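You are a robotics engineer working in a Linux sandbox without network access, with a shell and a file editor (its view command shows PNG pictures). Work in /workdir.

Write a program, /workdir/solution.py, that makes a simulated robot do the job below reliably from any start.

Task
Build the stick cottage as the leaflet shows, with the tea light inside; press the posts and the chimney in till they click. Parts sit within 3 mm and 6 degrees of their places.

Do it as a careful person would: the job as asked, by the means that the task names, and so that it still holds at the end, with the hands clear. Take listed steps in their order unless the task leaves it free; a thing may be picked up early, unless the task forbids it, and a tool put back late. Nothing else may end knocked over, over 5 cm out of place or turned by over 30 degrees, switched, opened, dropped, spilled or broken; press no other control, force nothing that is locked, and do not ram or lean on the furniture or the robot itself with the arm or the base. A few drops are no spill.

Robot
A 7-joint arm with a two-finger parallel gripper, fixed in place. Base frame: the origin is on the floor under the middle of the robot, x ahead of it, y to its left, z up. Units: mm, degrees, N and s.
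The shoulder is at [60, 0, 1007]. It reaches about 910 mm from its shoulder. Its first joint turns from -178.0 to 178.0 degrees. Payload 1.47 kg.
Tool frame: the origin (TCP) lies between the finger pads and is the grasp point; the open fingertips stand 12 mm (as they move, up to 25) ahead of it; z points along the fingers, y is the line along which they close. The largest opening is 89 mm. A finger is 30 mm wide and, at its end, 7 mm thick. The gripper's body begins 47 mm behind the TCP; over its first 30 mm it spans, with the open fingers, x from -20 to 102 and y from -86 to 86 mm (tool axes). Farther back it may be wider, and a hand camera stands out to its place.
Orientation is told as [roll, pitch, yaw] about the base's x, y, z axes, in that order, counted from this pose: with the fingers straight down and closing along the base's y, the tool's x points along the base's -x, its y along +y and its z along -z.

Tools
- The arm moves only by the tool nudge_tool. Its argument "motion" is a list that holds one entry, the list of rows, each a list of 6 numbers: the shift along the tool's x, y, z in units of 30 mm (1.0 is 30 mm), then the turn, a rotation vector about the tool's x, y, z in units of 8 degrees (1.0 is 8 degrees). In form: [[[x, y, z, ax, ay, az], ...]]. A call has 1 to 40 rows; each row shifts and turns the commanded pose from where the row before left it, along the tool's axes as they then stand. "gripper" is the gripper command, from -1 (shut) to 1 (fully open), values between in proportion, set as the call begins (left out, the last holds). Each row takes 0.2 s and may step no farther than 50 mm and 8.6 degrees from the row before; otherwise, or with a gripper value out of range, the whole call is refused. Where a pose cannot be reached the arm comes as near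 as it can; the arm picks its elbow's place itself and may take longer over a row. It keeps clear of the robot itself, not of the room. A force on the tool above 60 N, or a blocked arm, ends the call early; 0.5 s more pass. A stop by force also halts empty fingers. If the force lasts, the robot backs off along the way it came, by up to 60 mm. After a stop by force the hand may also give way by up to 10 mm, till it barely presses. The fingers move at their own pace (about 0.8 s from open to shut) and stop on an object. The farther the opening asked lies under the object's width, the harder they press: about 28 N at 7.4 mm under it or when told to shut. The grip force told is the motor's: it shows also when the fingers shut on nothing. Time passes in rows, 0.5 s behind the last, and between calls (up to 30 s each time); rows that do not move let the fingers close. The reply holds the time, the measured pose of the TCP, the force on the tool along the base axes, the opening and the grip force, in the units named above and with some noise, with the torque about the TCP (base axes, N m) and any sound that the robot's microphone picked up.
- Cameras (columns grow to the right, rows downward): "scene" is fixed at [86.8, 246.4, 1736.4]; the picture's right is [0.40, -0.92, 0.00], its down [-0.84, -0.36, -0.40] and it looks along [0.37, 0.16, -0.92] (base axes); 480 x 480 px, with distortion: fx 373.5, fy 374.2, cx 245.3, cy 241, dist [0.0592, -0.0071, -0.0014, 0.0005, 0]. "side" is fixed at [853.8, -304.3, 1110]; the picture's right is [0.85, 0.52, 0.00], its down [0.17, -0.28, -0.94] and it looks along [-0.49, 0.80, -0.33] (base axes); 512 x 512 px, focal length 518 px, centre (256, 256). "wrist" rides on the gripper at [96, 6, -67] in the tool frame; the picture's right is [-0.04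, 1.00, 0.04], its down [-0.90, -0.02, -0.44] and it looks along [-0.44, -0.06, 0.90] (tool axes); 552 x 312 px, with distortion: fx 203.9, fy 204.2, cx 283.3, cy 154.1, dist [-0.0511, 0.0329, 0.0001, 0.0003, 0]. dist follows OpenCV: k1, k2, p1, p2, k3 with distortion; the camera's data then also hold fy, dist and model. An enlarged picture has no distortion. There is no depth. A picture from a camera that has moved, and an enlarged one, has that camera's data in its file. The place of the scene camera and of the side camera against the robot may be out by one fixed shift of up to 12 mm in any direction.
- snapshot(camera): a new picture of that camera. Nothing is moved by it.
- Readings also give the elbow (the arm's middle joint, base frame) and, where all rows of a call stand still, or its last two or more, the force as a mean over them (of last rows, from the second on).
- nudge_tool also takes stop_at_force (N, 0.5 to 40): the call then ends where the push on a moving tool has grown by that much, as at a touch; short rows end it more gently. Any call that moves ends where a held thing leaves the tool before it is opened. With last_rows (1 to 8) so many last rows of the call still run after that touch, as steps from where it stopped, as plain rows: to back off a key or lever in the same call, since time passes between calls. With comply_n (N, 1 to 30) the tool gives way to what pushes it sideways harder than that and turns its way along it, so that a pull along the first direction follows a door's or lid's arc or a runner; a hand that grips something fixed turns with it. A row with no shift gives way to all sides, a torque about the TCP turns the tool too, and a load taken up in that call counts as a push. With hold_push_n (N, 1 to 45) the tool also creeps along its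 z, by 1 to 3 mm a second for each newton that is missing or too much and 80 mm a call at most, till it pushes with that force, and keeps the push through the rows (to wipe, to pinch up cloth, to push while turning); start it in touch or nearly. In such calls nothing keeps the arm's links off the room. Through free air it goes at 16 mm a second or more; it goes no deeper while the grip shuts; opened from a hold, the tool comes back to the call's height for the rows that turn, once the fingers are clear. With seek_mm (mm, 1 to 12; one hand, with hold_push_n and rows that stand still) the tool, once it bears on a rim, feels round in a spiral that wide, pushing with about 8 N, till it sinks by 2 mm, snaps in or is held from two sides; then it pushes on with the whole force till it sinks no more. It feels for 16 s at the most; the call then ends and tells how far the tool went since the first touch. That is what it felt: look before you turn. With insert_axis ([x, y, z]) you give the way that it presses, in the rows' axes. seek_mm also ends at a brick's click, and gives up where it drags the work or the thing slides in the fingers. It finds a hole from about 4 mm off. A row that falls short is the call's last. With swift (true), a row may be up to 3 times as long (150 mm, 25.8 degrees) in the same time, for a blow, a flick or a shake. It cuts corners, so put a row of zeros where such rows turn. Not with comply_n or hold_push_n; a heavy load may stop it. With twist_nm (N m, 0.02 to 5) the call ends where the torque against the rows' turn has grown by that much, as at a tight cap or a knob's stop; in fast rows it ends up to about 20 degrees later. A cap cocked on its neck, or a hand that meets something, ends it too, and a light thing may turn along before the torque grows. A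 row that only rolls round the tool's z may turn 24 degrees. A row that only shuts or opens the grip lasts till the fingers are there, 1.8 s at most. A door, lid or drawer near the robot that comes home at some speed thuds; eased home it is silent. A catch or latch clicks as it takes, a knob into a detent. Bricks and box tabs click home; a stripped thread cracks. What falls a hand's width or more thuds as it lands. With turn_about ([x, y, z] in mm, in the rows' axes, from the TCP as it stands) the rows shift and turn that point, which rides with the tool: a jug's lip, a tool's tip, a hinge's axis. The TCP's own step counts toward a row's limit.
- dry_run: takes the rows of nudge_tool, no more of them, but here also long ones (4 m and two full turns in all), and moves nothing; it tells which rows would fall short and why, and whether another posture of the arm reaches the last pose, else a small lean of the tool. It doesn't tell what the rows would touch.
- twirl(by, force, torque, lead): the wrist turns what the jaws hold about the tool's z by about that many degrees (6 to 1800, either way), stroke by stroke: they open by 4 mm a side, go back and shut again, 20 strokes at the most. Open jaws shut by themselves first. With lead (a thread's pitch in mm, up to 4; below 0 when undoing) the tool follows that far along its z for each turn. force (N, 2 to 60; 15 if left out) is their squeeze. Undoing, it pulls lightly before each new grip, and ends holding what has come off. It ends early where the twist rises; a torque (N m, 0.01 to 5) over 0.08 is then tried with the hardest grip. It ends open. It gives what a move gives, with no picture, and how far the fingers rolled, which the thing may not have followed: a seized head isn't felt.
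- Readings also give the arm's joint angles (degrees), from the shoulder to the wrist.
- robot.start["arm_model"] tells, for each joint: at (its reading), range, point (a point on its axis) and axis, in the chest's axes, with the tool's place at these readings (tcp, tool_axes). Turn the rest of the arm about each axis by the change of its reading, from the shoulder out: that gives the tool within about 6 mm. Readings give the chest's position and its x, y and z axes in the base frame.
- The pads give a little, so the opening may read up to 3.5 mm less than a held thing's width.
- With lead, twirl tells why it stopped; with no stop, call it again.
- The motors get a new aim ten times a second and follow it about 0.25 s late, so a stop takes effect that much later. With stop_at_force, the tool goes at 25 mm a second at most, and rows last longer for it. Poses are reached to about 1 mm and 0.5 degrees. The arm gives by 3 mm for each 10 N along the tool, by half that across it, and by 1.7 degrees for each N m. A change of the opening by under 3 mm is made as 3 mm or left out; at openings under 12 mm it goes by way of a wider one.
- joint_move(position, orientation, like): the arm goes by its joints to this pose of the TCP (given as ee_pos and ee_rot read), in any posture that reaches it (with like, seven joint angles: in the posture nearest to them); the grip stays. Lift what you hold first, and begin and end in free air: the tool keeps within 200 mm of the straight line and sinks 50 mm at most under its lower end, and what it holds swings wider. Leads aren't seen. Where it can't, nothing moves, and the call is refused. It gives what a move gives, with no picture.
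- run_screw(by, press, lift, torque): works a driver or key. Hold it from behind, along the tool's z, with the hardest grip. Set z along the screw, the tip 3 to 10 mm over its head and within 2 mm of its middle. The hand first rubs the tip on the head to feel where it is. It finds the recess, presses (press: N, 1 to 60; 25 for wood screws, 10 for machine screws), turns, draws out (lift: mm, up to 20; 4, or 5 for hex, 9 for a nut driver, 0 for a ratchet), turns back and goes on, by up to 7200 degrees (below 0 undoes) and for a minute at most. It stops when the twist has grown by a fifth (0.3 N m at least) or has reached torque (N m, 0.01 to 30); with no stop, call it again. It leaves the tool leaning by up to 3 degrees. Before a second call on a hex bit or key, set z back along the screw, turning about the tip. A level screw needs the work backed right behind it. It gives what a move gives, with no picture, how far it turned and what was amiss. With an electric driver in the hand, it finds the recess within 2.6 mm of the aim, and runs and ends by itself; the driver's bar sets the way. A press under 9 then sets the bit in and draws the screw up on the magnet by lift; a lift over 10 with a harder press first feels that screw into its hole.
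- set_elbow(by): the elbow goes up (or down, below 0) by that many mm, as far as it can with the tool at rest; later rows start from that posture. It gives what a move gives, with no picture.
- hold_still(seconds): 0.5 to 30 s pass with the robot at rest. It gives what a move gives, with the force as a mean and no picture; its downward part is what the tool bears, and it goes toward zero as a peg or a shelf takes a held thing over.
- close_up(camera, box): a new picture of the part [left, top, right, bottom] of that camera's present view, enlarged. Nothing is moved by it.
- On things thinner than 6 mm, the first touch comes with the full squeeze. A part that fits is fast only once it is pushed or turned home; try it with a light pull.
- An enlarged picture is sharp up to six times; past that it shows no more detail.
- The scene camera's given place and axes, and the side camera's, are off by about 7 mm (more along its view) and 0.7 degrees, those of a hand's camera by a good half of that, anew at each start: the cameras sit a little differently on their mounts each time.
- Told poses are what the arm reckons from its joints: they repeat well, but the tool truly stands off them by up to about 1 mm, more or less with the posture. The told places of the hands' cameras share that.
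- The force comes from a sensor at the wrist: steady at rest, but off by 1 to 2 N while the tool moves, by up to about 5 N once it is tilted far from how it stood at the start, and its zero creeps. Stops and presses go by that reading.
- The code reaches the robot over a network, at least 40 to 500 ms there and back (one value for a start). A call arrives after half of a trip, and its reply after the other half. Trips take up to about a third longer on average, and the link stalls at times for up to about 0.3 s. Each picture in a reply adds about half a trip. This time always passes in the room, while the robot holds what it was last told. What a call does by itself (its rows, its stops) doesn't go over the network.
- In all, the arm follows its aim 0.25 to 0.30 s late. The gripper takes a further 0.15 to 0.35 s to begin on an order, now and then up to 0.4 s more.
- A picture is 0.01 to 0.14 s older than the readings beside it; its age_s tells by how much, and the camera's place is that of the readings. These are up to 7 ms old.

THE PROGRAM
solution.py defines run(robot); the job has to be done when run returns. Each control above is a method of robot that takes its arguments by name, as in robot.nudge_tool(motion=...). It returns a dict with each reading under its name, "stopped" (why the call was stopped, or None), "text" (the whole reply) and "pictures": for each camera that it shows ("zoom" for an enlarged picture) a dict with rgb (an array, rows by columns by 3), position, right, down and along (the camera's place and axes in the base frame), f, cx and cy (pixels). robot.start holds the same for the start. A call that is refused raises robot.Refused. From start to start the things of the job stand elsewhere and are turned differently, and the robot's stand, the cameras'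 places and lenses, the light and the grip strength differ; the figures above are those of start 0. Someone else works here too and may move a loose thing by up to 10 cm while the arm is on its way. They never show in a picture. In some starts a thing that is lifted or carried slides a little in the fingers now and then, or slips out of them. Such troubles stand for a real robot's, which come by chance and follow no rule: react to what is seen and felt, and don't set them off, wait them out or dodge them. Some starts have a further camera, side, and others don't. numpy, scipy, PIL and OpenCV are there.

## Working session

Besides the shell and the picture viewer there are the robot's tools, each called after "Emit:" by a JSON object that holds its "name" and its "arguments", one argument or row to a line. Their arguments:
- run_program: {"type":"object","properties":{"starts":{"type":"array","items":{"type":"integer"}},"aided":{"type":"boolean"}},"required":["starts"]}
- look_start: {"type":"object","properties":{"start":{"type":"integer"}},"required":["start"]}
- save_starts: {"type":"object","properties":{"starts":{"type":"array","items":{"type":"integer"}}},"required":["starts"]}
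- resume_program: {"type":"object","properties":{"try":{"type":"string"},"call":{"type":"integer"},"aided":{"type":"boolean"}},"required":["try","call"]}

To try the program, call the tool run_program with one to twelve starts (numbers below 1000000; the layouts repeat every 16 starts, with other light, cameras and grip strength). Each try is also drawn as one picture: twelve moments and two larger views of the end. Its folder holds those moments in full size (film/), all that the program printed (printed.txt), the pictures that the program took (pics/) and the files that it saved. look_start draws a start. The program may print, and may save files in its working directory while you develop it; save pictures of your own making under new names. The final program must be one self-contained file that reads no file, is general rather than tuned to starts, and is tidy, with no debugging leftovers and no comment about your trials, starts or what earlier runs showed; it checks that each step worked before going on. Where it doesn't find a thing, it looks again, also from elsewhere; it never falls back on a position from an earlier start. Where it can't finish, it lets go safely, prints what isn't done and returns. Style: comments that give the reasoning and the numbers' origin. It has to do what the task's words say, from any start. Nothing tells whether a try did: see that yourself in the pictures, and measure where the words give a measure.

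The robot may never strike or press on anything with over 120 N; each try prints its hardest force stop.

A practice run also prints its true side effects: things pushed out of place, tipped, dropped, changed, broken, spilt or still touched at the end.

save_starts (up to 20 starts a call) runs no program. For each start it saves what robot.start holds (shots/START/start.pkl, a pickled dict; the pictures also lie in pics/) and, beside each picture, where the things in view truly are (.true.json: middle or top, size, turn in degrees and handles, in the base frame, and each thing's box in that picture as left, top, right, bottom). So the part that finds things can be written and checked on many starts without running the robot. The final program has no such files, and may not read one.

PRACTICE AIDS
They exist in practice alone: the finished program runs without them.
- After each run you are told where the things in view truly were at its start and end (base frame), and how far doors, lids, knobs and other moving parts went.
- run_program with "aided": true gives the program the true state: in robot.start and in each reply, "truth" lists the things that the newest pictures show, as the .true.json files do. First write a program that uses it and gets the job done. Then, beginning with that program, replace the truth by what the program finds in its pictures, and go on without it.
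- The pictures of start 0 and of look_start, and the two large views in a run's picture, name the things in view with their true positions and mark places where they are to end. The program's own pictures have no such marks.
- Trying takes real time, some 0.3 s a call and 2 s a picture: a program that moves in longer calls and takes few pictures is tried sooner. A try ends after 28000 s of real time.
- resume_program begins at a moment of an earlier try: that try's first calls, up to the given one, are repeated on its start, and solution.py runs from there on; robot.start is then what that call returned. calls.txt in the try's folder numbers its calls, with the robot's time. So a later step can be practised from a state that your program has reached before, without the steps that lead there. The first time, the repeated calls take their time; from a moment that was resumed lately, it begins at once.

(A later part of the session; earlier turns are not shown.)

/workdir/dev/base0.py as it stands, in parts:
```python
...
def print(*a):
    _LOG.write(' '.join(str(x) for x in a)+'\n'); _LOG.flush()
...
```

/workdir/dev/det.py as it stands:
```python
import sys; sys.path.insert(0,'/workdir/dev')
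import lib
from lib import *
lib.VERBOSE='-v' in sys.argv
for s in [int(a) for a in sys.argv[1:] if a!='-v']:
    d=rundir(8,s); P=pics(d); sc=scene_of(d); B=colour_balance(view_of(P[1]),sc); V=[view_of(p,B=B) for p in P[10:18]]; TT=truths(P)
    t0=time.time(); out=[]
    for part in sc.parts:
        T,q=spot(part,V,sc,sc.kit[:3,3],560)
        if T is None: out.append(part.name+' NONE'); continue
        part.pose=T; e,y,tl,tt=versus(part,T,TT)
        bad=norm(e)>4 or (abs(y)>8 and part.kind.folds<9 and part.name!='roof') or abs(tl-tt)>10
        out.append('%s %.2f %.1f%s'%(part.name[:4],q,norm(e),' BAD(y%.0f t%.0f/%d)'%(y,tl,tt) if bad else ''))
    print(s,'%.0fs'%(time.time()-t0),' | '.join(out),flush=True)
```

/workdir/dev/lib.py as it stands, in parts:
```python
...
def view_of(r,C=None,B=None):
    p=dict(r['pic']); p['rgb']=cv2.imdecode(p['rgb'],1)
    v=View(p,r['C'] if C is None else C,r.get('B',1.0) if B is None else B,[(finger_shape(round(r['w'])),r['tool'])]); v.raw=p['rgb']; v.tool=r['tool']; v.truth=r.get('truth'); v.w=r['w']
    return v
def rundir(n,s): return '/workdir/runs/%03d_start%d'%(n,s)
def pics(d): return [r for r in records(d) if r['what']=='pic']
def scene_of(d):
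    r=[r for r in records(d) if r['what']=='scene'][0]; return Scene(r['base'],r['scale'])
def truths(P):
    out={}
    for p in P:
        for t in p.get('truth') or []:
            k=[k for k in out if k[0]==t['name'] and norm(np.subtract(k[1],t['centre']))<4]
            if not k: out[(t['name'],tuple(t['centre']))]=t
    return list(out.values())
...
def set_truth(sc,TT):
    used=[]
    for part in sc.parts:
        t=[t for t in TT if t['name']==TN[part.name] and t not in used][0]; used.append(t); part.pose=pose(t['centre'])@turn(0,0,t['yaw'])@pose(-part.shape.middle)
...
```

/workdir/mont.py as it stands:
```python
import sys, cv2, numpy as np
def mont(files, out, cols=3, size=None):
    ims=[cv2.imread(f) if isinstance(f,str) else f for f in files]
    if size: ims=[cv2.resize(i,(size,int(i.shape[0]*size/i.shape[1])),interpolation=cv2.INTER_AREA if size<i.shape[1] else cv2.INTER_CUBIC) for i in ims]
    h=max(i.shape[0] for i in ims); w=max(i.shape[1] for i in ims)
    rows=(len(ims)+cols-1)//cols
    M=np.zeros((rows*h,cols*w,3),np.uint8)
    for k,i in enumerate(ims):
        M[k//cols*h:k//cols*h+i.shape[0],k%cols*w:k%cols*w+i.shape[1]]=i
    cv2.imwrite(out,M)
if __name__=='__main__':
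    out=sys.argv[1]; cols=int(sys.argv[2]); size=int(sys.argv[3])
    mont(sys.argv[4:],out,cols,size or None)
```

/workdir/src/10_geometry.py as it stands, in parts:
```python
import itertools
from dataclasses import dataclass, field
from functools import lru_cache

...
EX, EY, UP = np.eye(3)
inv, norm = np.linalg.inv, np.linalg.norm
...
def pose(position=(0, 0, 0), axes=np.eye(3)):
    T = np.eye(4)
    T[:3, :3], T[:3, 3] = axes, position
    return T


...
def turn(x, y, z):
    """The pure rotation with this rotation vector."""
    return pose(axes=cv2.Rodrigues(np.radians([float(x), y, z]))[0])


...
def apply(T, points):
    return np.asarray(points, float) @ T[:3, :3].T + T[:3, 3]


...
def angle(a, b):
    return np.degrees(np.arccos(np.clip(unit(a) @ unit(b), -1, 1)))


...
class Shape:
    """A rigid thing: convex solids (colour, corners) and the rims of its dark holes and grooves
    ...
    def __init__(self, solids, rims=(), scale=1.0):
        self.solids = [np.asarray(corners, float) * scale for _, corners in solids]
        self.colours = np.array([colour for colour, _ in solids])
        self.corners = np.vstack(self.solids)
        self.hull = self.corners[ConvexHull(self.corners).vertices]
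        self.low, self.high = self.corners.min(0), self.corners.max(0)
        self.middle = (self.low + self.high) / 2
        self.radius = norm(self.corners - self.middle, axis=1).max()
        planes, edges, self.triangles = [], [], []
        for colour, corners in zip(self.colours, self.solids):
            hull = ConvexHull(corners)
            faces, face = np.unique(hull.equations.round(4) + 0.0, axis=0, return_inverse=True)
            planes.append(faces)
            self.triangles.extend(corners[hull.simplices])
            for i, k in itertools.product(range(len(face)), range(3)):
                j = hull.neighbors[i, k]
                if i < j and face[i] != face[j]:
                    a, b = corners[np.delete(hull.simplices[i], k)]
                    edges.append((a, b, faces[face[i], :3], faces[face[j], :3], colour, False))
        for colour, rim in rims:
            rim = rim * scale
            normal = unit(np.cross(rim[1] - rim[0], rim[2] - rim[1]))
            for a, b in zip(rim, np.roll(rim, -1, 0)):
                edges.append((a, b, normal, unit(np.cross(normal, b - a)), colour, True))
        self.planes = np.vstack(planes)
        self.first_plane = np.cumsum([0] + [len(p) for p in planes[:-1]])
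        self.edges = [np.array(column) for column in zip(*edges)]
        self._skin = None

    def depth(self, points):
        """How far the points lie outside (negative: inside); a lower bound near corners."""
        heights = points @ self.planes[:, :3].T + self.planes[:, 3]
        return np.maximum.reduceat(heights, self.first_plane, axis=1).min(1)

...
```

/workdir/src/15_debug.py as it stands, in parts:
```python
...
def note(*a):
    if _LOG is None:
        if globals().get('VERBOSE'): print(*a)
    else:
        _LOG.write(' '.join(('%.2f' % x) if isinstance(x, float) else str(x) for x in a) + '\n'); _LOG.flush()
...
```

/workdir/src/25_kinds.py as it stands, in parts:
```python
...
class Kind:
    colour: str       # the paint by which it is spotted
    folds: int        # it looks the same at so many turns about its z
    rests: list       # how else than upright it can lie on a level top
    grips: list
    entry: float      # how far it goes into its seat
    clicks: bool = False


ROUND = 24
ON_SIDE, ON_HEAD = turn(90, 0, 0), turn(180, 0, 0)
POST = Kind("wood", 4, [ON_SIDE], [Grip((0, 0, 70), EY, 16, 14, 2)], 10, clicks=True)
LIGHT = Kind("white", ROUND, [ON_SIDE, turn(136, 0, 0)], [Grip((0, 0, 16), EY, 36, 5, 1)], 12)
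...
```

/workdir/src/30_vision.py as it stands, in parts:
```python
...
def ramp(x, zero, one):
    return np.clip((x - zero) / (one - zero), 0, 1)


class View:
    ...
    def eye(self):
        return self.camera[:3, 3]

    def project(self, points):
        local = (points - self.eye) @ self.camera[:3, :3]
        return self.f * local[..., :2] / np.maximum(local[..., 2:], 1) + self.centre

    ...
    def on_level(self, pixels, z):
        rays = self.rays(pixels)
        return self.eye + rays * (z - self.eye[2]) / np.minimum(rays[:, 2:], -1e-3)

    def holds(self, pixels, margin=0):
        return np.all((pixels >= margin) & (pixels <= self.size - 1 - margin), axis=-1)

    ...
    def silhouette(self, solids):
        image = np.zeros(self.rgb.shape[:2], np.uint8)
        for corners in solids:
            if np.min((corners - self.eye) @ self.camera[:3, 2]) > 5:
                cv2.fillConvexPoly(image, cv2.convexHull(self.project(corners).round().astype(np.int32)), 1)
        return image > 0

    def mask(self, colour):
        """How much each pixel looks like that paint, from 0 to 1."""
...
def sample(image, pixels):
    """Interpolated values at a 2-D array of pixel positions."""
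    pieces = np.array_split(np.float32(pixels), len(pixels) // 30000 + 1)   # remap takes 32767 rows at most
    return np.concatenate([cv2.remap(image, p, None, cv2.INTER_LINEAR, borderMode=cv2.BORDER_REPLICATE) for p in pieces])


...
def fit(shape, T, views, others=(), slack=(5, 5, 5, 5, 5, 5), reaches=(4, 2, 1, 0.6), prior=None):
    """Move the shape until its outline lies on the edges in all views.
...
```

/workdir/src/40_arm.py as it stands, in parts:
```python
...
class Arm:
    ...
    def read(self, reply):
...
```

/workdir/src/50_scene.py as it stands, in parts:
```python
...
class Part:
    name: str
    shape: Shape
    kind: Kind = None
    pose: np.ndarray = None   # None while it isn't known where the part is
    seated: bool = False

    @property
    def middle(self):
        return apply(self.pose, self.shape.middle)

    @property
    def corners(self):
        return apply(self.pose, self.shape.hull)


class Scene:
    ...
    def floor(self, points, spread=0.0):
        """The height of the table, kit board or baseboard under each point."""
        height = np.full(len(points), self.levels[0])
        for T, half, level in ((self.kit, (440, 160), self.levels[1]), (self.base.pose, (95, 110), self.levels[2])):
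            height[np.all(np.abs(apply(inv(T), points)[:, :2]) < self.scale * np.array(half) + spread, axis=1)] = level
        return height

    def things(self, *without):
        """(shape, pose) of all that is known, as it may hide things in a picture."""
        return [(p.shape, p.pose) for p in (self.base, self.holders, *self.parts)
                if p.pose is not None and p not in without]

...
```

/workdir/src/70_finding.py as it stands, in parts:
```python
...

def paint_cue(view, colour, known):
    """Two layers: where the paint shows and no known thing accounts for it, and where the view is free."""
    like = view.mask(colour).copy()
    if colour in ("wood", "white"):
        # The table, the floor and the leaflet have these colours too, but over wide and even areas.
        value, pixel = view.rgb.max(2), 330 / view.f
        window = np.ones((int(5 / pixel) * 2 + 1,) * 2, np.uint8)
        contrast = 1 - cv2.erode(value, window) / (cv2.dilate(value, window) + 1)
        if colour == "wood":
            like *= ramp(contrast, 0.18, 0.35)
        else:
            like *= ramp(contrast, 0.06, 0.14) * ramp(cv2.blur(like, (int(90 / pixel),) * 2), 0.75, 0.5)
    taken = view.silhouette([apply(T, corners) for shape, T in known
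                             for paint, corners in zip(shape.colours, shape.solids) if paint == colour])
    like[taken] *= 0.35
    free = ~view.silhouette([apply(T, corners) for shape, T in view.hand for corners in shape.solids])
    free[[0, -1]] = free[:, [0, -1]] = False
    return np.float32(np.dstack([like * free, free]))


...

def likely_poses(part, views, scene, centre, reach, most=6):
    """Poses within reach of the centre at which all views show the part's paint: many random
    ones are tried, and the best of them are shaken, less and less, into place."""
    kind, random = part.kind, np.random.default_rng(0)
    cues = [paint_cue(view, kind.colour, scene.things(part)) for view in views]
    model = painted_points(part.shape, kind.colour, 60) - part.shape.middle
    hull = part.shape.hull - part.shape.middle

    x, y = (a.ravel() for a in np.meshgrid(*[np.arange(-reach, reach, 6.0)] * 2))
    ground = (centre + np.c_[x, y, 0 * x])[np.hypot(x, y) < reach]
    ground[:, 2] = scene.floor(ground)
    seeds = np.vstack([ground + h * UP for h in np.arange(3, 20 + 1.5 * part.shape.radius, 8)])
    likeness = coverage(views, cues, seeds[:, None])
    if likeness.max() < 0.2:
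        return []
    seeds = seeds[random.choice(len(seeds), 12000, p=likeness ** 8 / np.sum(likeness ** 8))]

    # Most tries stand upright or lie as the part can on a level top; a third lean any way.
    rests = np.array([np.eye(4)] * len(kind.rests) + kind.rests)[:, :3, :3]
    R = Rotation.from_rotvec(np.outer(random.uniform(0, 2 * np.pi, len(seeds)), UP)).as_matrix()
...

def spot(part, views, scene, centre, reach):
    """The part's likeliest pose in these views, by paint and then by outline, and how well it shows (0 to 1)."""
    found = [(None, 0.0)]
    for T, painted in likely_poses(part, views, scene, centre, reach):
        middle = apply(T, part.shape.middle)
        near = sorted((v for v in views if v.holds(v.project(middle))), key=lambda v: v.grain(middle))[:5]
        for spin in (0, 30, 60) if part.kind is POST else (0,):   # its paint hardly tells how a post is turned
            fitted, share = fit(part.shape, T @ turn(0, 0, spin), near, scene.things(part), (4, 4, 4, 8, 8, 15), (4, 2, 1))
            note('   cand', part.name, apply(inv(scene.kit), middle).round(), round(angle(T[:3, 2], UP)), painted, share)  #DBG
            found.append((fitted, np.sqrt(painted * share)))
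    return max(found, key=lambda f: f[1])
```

View /workdir/v/show.png

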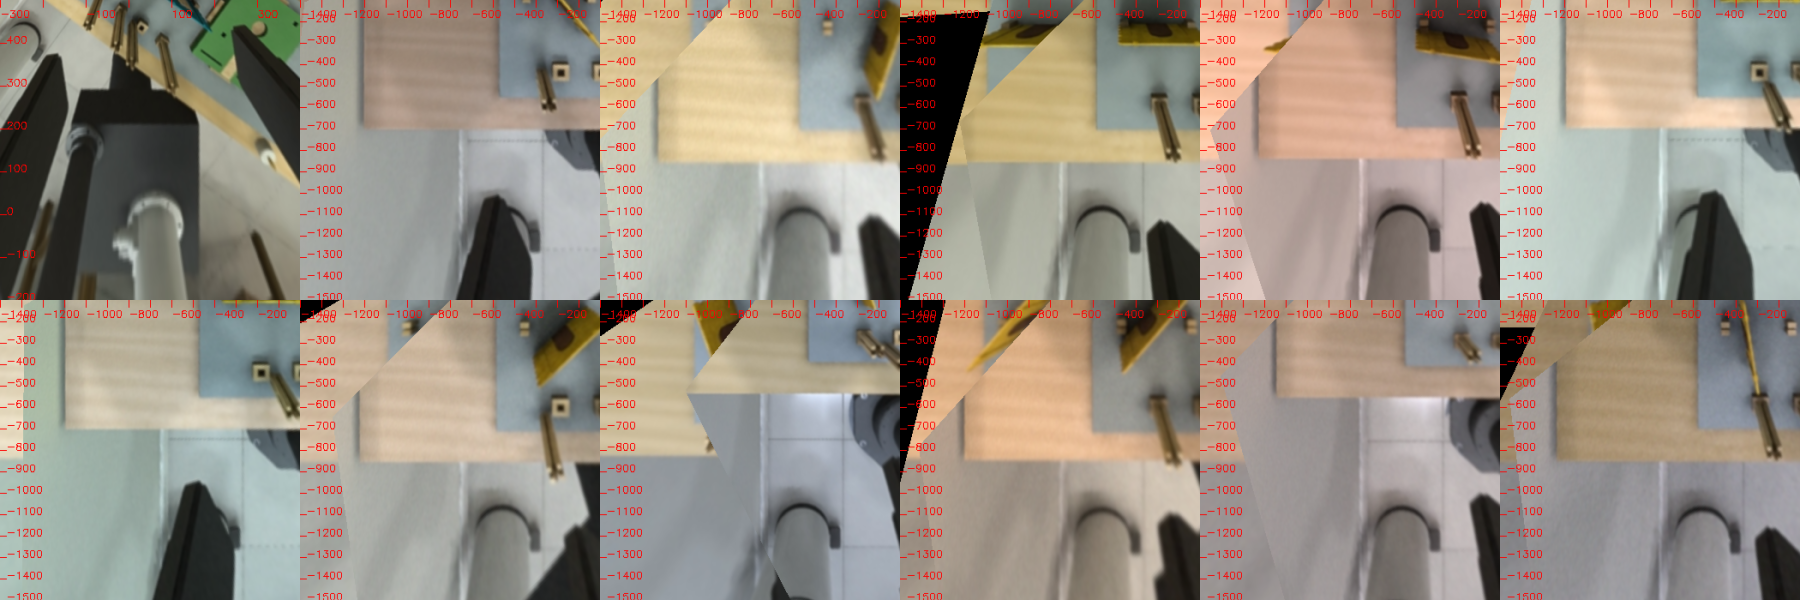

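```bash
cd /workdir && python3 - <<'EOF'
s=open('src/70_finding.py').read()
a=s.index('def paint_cue'); b=s.index('def likely_poses')
s=s[:a]+'''def paint_cue(view, colour, known, level):
    """Two layers: where the paint shows and no known thing accounts for it, and where the view is free and near."""
    like = view.mask(colour).copy()
    if colour in ("wood", "white"):
        # The table and the floor have these colours too, but over wide and even areas.
        value, grain = view.rgb.max(2), 1.2 * (view.eye[2] - level) / view.f
        window = np.ones((int(6 / grain) * 2 + 1,) * 2, np.uint8)
        contrast = 1 - cv2.erode(value, window) / (cv2.dilate(value, window) + 1)
        like *= ramp(contrast, 0.18, 0.35) if colour == "wood" else ramp(contrast, 0.05, 0.12)
    taken = view.silhouette([apply(T, corners) for shape, T in known
                             for paint, corners in zip(shape.colours, shape.solids) if paint == colour])
    like[taken] *= 0.35
    free = ~view.silhouette([apply(T, corners) for shape, T in view.hand for corners in shape.solids])
    free[[0, -1]] = free[:, [0, -1]] = False
    pixels = np.dstack(np.meshgrid(*[(np.arange(16) + 0.5) / 16 * n for n in view.size])).reshape(-1, 2)
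    near = ramp(norm(view.on_level(pixels, level) - view.eye, axis=1), 640, 440).reshape(16, 16)
    free = free * cv2.resize(near, tuple(view.size))
    return np.float32(np.dstack([like * free, free]))


def coverage(views, cues, points):
    """For each row of points, the share that shows in the paint. Fewer than two views don't count in full."""
    sums, middles = np.zeros((len(points), 2)), points.mean(1)
    for view, cue in zip(views, cues):
        rows = view.holds(view.project(middles), -0.25 * view.f)
        if rows.any():
            sums[rows] += sample(cue, view.project(points[rows])).mean(1)
    return sums[:, 0] / np.maximum(sums[:, 1] + 0.3, 2.3)


@lru_cache(maxsize=None)
def painted_points(shape, colour, count=60):
    """Points spread evenly over those faces of the shape that have the paint, drawn in a little."""
    points = Shape([(colour, c) for c, paint in zip(shape.solids, shape.colours) if paint == colour]).skin
    points = points[shape.depth(points) > -0.1]
    chosen, distance = [], norm(points - points.mean(0), axis=1)
    for _ in range(count):
        chosen.append(points[distance.argmax()])
        distance = np.minimum(distance, norm(points - chosen[-1], axis=1))
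    return 0.9 * np.array(chosen) + 0.1 * points.mean(0)


'''+s[b:]
s=s.replace("paint_cue(view, kind.colour, scene.things(part))","paint_cue(view, kind.colour, scene.things(part), scene.levels[1])")
s=s.replace('''    ground[:, 2] = scene.floor(ground)
''','''    ground = ground[scene.in_work_area(ground)]
    ground[:, 2] = scene.floor(ground)
''')
a=s.index('def spot(')
s=s[:a]+'''def unrest(part, T):
    """By how many degrees the part leans out of the nearest way in which it can lie on a level top."""
    return min(angle(T[2, :3], (rest @ spin)[2, :3]) for rest in [np.eye(4), *part.kind.rests] for spin in part.kind.spins)


def spot(part, views, scene, centre, reach):
    """The part's likeliest pose in these views, by paint and then by outline, and how well it shows (0 to 1)."""
    about_middle = pose(part.shape.middle)

    def tried(T, painted):
        middle = apply(T, part.shape.middle)
        near = sorted((v for v in views if v.holds(v.project(middle), -20)), key=lambda v: v.grain(middle))[:7]
        T, share = fit(part.shape, T, near, scene.things(part), (4, 4, 4, 8, 8, 15), (4, 3, 2, 1))
        note('   cand', part.name, apply(inv(scene.kit), middle).round(), round(angle(T[:3, 2], UP)), painted, share)  #DBG
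        return T, painted, np.sqrt(painted * share) - 0.05 * ramp(unrest(part, T), 10, 40)

    found = [tried(T, painted) for T, painted in likely_poses(part, views, scene, centre, reach)]
    if not found:
        return None, 0.0
    # The paint hardly tells which end is which, or how a post is turned about its length.
    for turns in ([ON_HEAD], [turn(0, 0, 30), turn(0, 0, 60)] if part.kind is POST else []):
        T, painted, _ = max(found, key=lambda f: f[2])
        found += [tried(T @ about_middle @ Q @ inv(about_middle), painted) for Q in turns]
    T, _, quality = max(found, key=lambda f: f[2])
    return T, quality


'''
open('src/70_finding.py','w').write(s)
s=open('src/25_kinds.py').read()
s=s.replace('''    clicks: bool = False
''','''    clicks: bool = False

    @cached_property
    def spins(self):
        return [turn(0, 0, 360 * i / self.folds) for i in range(self.folds)]
''')
open('src/25_kinds.py','w').write(s)
s=open('src/10_geometry.py').read()
s=s.replace("import lru_cache","import cached_property, lru_cache").replace("import dataclass, field","import dataclass")
s=s.replace("        self._skin = None\n","")
a=s.index('    @property\n    def skin')
s=s[:a]+'''    @cached_property
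    def skin(self):
        """Points some 4 mm apart all over the surface, for clearance checks."""
        points = [self.corners]
        for a, b, c in self.triangles:
            n = int(max(norm(b - a), norm(c - a), norm(c - b)) / 3) + 1
            i, j = np.triu_indices(n + 1)
            points.append(a + np.outer(i / n, b - a) + np.outer(1 - j / n, c - a))
        points = np.vstack(points)
        return np.vstack([points[np.unique(np.floor(points / 4), axis=0, return_index=True)[1]], self.hull])


'''
open('src/10_geometry.py','w').write(s)
s=open('src/50_scene.py').read()
s=s.replace('''    def things(self''','''    def in_work_area(self, points):
        """Whether the points lie over the table about the kit: its edge runs some 55 mm before the board."""
        x, y = apply(inv(self.kit), points)[:, :2].T
        return (np.abs(x) < 600) & (y > -160 * self.scale - 60) & (y < np.where(np.abs(x) < 320, 200, 280))

    def things(self''')
open('src/50_scene.py','w').write(s)
EOF
sed -i 's/d=rundir(8,s); P=pics(d); sc=scene_of(d); B=.*; TT/d=rundir(9,s); P=pics(d); sc=scene_of(d); V=[view_of(p) for p in P[11:]]; TT/; s/,560)/,620)/' dev/det.py
export OMP_NUM_THREADS=1 OPENBLAS_NUM_THREADS=1; (python3 dev/det.py 16 17 21 & python3 dev/det.py 23 26 27; wait)
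```

```text
23 49s roof 0.66 1.7 | plai 0.70 1.5 | wind 0.72 1.6 | wind 0.65 0.7 | door 0.78 0.7 | chim 0.71 1.5 | tea  0.54 14.0 BAD(y4 t140/25) | post 0.72 2.1 | post 0.67 1.4 | post 0.62 1.4 BAD(y-8 t1/0) | post 0.65 1.7 | fenc 0.49 435.7 BAD(y-10 t129/0) | fenc 0.43 538.2 BAD(y-16 t38/0)
16 50s roof 0.71 1.5 | plai 0.71 1.2 | wind 0.77 0.7 | wind 0.70 1.1 | door 0.83 0.9 | chim 0.81 1.8 | tea  0.64 0.8 | post 0.83 1.0 | post 0.72 0.9 | post 0.70 0.7 | post 0.71 0.9 | fenc 0.71 1.1 | fenc 0.46 424.5 BAD(y15 t33/0)
26 49s roof 0.77 0.9 | plai 0.69 0.9 | wind 0.69 0.6 | wind 0.70 0.5 | door 0.75 0.5 | chim 0.69 1.4 | tea  0.68 1.2 | post 0.75 0.4 | post 0.80 1.0 | post 0.72 0.3 | post 0.73 0.2 | fenc 0.72 0.9 | fenc 0.71 0.5
17 49s roof 0.44 6.5 BAD(y-0 t3/0) | plai 0.49 3.3 | wind 0.67 0.7 | wind 0.61 0.3 | door 0.79 0.8 | chim 0.77 0.6 | tea  0.57 13.7 BAD(y-3 t140/0) | post 0.70 1.7 | post 0.74 1.0 | post 0.70 0.8 | post 0.67 1.6 | fenc 0.76 0.8 | fenc 0.44 479.7 BAD(y1 t41/0)
27 48s roof 0.65 2.9 | plai 0.66 3.3 | wind 0.61 2.4 | wind 0.61 3.3 | door 0.70 2.3 | chim 0.62 1.8 | tea  0.62 2.5 | post 0.71 1.8 | post 0.62 0.8 | post 0.63 0.6 | post 0.61 1.7 | fenc 0.65 1.8 | fenc 0.40 498.3 BAD(y-26 t49/0)
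21 51s roof 0.77 0.9 | plai 0.84 1.1 | wind 0.79 1.3 | wind 0.77 0.9 | door 0.77 0.7 | chim 0.84 1.2 | tea  0.78 1.9 | post 0.85 0.7 | post 0.80 0.3 | post 0.79 0.7 | post 0.79 0.9 | fenc 0.81 1.6 | fenc 0.80 1.6
```

```bash
cd /workdir && export OMP_NUM_THREADS=1 OPENBLAS_NUM_THREADS=1; python3 - <<'EOF'
import sys; sys.path.insert(0,'dev')
import lib
from lib import *
lib.VERBOSE=True
ims=[]
for s,k in ((23,11),(17,6),(17,0)):
    d=rundir(9,s); P=pics(d); sc=scene_of(d); V=[view_of(p) for p in P[11:]]; TT=truths(P); set_truth(sc,TT)
    part=sc.parts[k]; T0=part.pose
    for p in sc.parts[k:]: p.pose=None
    T,q=spot(part,V,sc,sc.kit[:3,3],620); c=apply(T0,part.shape.middle)
    cues=[paint_cue(v,part.kind.colour,sc.things(),sc.levels[1]) for v in V]
    print('true',apply(inv(sc.kit),c),coverage(V,cues,apply(T0,painted_points(part.shape,part.kind.colour))[None]))
    I=sorted([i for i,v in enumerate(V) if v.holds(v.project(c))],key=lambda i:V[i].grain(c))[:4]
    for i in I:
        x,y=V[i].project(c); n=100 if k else 300
        a=cv2.getRectSubPix(V[i].raw,(n,n),(x,y))[...,::-1]; b=cv2.getRectSubPix((cues[i][...,0]*255).astype(np.uint8),(n,n),(x,y))
        ims+=[a,cv2.cvtColor(b,cv2.COLOR_GRAY2BGR)]
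mont(ims,'v/show.png',8,200)
EOF
```

```text
   cand fence [-16. 213.   8.] 49 0.9254325470586768 0.24558169506745847
   cand fence [-36. 213.   8.] 52 0.9217512021144951 0.23249175296890376
   cand fence [-24. 209.  10.] 137 0.9144005223307045 0.42545001077863015
   cand fence [-15. 208.  12.] 124 0.9126999507238401 0.3239496938050633
   cand fence [  1. 213.   9.] 49 0.9118525511940606 0.1683346465219339
   cand fence [-58. 210.  11.] 85 0.9065634810367895 0.18986753449104438
   cand fence [-26. 209.   7.] 45 0.9144005223307045 0.4566182584381265
true [ 336.99 -100.38   23.31] [0.73]
   cand tea light [ -16. -135.   19.] 35 0.8699991907014176 0.31916107533699617
   cand tea light [ -18. -136.   14.] 66 0.8672128804848312 0.3516571623984822
   cand tea light [ -18. -122.    8.] 110 0.8647197174956495 0.3594381325704561
   cand tea light [  -7. -132.   14.] 55 0.8614149227307161 0.31041253479355807
   cand tea light [ -11. -122.   16.] 55 0.8593527190499426 0.28758609859977075
   cand tea light [ -10. -133.    8.] 140 0.8549766414656053 0.3785009515639353
   cand tea light [ -10. -134.    5.] 40 0.8549766414656053 0.2111196657570987
true [ -13.51 -131.05   17.74] [0.84]
   cand roof [304.  94.  21.] 138 0.7884228835232576 0.06449045589264733
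   cand roof [304.  85.  22.] 138 0.7830158057813621 0.06379462763873187
   cand roof [310.  91.  20.] 137 0.7698146885318814 0.04757256957026121
   cand roof [297.  90.  22.] 136 0.7641106347951856 0.06249860859165876
   cand roof [305. 114.  26.] 3 0.7541302412026464 0.25586040169998403
   cand roof [283.  94.  24.] 137 0.7499351413062665 0.052917671354787255
   cand roof [304. 115.  28.] 178 0.7541302412026464 0.06626800927974139
true [301.51 117.04  33.66] [0.68]
```

View /workdir/v/show.png

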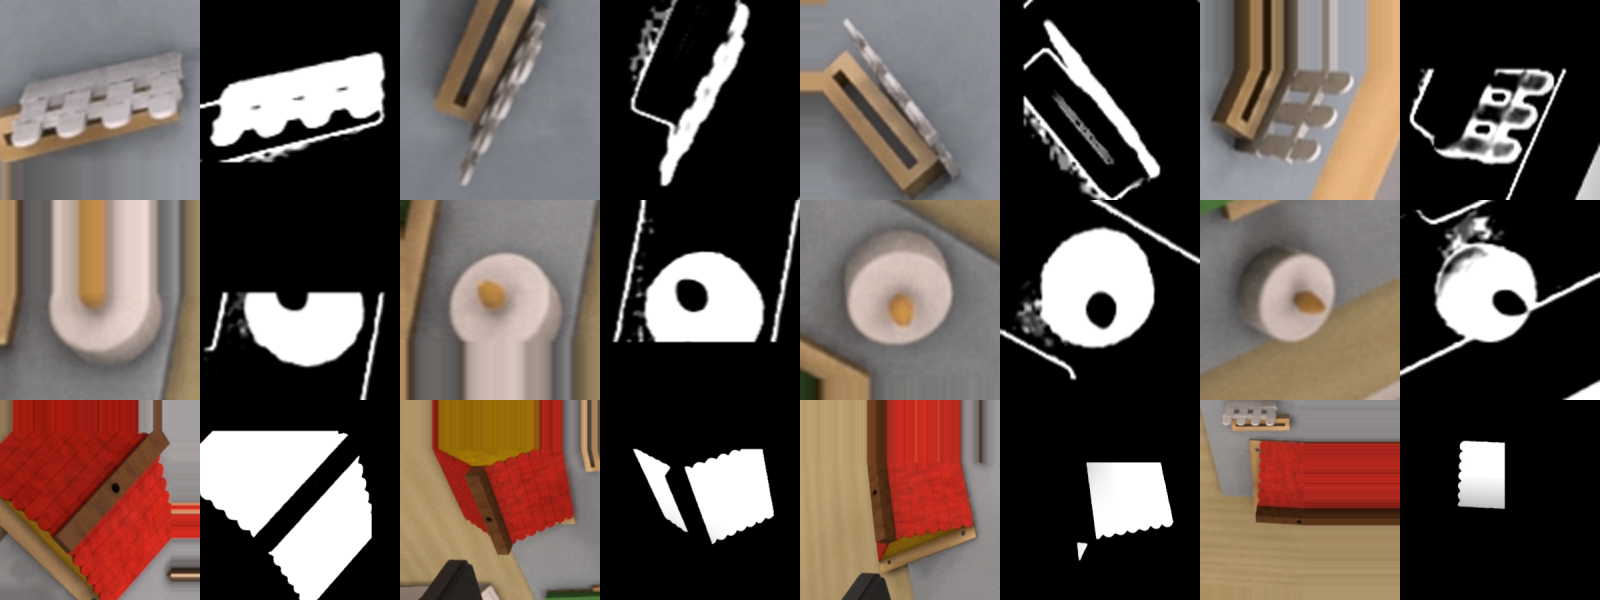

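```bash
cd /workdir && python3 - <<'EOF'
s=open('src/70_finding.py').read()
a=s.index('def likely_poses'); b=s.index('def unrest')
s=s[:a]+'''def likely_poses(part, views, scene, centre, reach):
    """Poses within reach of the centre at which all views show the part's paint, each with that share.
    For every way of lying, random ones are tried, and the best are shaken, less and less, into place."""
    kind, random = part.kind, np.random.default_rng(0)
    cues = [paint_cue(view, kind.colour, scene.things(part), scene.levels[1]) for view in views]
    model = painted_points(part.shape, kind.colour) - part.shape.middle
    hull = part.shape.hull - part.shape.middle

    x, y = (a.ravel() for a in np.meshgrid(*[np.arange(-reach, reach, 6.0)] * 2))
    ground = (centre + np.c_[x, y, 0 * x])[np.hypot(x, y) < reach]
    ground = ground[scene.in_work_area(ground)]
    ground[:, 2] = scene.floor(ground)
    seeds = np.vstack([ground + h * UP for h in np.arange(3, 20 + 1.2 * part.shape.radius, 9)])
    likeness = coverage(views, cues, seeds[:, None])
    if not np.any(likeness > 0.2):
        return []

    def merit(R, at):
        lowest = at[:, 2] + (R[:, 2] @ hull.T).min(1)
        sunk, afloat = scene.levels[0] - 1 - lowest, lowest - scene.floor(at) - 3
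        return (coverage(views, cues, at[:, None] + model @ R.transpose(0, 2, 1)) * scene.in_work_area(at, 15)
                - 0.03 * np.maximum(sunk, 0) - 0.003 * np.maximum(afloat, 0))

    def best_apart(R, at, score, count, apart):
        """The best tries that differ in place or in how the part's bulk lies."""
        bulk = (R @ np.cov(model.T) @ R.transpose(0, 2, 1)).reshape(-1, 9) / model.std()
        marks, left, chosen = np.c_[at, bulk / 2, R[:, :, 2] * 10], score.copy(), []
        for _ in range(count):
            chosen.append(left.argmax())
            left[norm(marks - marks[chosen[-1]], axis=1) < apart] = -9
        return R[chosen], at[chosen], score[chosen]

    found, count = [], 2500
    for rest in [np.eye(4), *kind.rests, None]:   # None: leaning any way
        if rest is None:
            R = Rotation.from_quat(random.normal(size=(count, 4))).as_matrix()
        else:
            R = Rotation.from_rotvec(np.outer(random.uniform(0, 2 * np.pi, count), UP)).as_matrix() @ rest[:3, :3]
        at = seeds[random.choice(len(seeds), count, p=likeness ** 6 / np.sum(likeness ** 6))]
        at = at - np.einsum("nij,nj->ni", R, model[random.integers(len(model), size=count)])
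        at[:, 2] = scene.floor(at) - (R[:, 2] @ hull.T).min(1)
        R, at, score = best_apart(R, at, merit(R, at), 12, 10)
        for size in np.geomspace(5, 0.8, 12):
            jolts = random.normal(size=(12, 24, 6)) * size * random.random((12, 24, 1))
            jolts[:, 0] = 0
            jolts[..., 2:5] *= rest is None
            turns = Rotation.from_rotvec(jolts[..., 3:].reshape(-1, 3) * 1.5 / part.shape.radius).as_matrix()
            R, at = turns @ R.repeat(24, axis=0), (at[:, None] + jolts[..., :3]).reshape(-1, 3)
            score = merit(R, at)
            best = np.arange(12) * 24 + score.reshape(-1, 24).argmax(1)
            R, at, score = R[best], at[best], score[best]
        for axes, middle, painted in zip(*best_apart(R, at, score, 3, 14)):
            T = pose(middle, axes) @ pose(-part.shape.middle)
            if not any(np.allclose(T, other) for other, _ in found):
                found.append((T, painted))
    enough = max(0.15, 0.7 * max(painted for _, painted in found))
    return [(T, painted) for T, painted in found if painted > enough]


'''+s[b:]
a=s.index('    found = [tried(T, painted) for'); b=s.index('    if not found:\n        return None')
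s=s[:a]+'''    found = []
    for T, painted in likely_poses(part, views, scene, centre, reach):
        found.append(tried(T, painted))
        if found[-1][2] > 0.68:   # wrong poses stay under 0.6
            break
'''+s[b:]
open('src/70_finding.py','w').write(s)
s=open('src/50_scene.py').read()
a=s.index('    def in_work_area'); b=s.index('    def things(self')
s=s[:a]+'''    def in_work_area(self, points, margin=0.0):
        """Whether the points lie over the table about the kit, between its front edge and the leaflet."""
        x, y = apply(inv(self.kit), points)[:, :2].T
        return (np.abs(x) < 590 + margin) & (y > -205 - margin) & (y < np.where(np.abs(x) < 330, 168, 270) + margin)

'''+s[b:]
open('src/50_scene.py','w').write(s)
EOF
export OMP_NUM_THREADS=1 OPENBLAS_NUM_THREADS=1; (python3 -m cProfile -o /tmp/prof dev/det.py 16 17 21 & python3 dev/det.py 23 26 27; wait); python3 -c "
import pstats; pstats.Stats('/tmp/prof').sort_stats('cumtime').print_stats(16)" | tail -20 | cut -c1-130
```

```text
16 34s roof 0.71 1.5 | plai 0.72 1.4 | wind 0.76 0.7 | wind 0.69 1.2 | door 0.83 0.9 | chim 0.78 1.7 | tea  0.63 0.8 | post 0.83 1.1 | post 0.71 0.7 | post 0.71 0.9 | post 0.70 1.0 | fenc 0.71 1.1 | fenc 0.76 1.7
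23 40s roof 0.64 1.7 | plai 0.70 1.6 | wind 0.70 1.6 | wind 0.64 0.7 | door 0.74 1.2 | chim 0.68 1.4 | tea  0.61 1.7 | post 0.72 2.0 | post 0.62 0.7 | post 0.66 1.4 | post 0.63 1.4 | fenc 0.78 0.8 | fenc 0.75 1.2
26 28s roof 0.76 0.9 | plai 0.68 0.9 | wind 0.69 0.5 | wind 0.68 0.5 | door 0.74 0.5 | chim 0.68 1.4 | tea  0.70 0.9 | post 0.74 0.3 | post 0.74 0.4 | post 0.78 1.0 | post 0.72 0.2 | fenc 0.77 0.9 | fenc 0.69 0.5
17 42s roof 0.65 1.2 | plai 0.64 1.1 | wind 0.69 0.9 | wind 0.62 1.2 | door 0.75 0.9 | chim 0.77 0.4 | tea  0.71 1.6 | post 0.70 1.7 | post 0.69 0.9 | post 0.73 1.0 | post 0.67 1.6 | fenc 0.76 0.7 | fenc 0.71 0.6
21 30s roof 0.77 0.9 | plai 0.84 1.2 | wind 0.79 1.3 | wind 0.75 1.0 | door 0.74 0.7 | chim 0.82 1.2 | tea  0.78 1.9 | post 0.86 0.6 | post 0.80 0.3 | post 0.78 0.9 | post 0.78 0.7 | fenc 0.80 1.5 | fenc 0.81 1.6
27 40s roof 0.64 2.8 | plai 0.68 3.8 | wind 0.66 1.1 | wind 0.64 4.1 BAD(y-1 t0/0) | door 0.70 2.4 | chim 0.63 1.2 | tea  0.54 13.3 BAD(y-3 t130/21) | post 0.71 1.8 | post 0.55 0.8 BAD(y-2 t180/0) | post 0.61 0.5 | post 0.62 2.5 | fenc 0.65 1.6 | fenc 0.66 1.7

   ncalls  tottime  percall  cumtime  percall filename:lineno(function)
    524/1    0.005    0.000  107.094  107.094 {built-in method builtins.exec}
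        1    0.005    0.005  107.094  107.094 dev/det.py:1(<module>)
       39    0.007    0.000  105.884    2.715 /workdir/src/70_finding.py:112(spot)
       39    0.889    0.023   72.762    1.866 /workdir/src/70_finding.py:48(likely_poses)
     1677    4.919    0.003   56.383    0.034 /workdir/src/70_finding.py:26(coverage)
     1638    0.593    0.000   39.783    0.024 /workdir/src/70_finding.py:65(merit)
      149    0.005    0.000   33.112    0.222 /workdir/src/70_finding.py:116(tried)
      149    0.772    0.005   32.913    0.221 /workdir/src/30_vision.py:157(fit)
     4088    0.794    0.000   27.120    0.007 /workdir/src/30_vision.py:105(outline)
   207350   25.223    0.000   25.324    0.000 /workdir/src/30_vision.py:33(project)
    12264    1.405    0.000   24.999    0.002 /workdir/src/30_vision.py:83(first_hits)
   571123   23.473    0.000   23.473    0.000 {method 'reduce' of 'numpy.ufunc' objects}
    44290    5.719    0.000   15.796    0.000 /workdir/src/10_geometry.py:128(cast)
     1872    1.024    0.001   12.314    0.007 /workdir/src/70_finding.py:6(paint_cue)
    43402    0.038    0.000   11.389    0.000 {method 'mean' of 'numpy.ndarray' objects}
```

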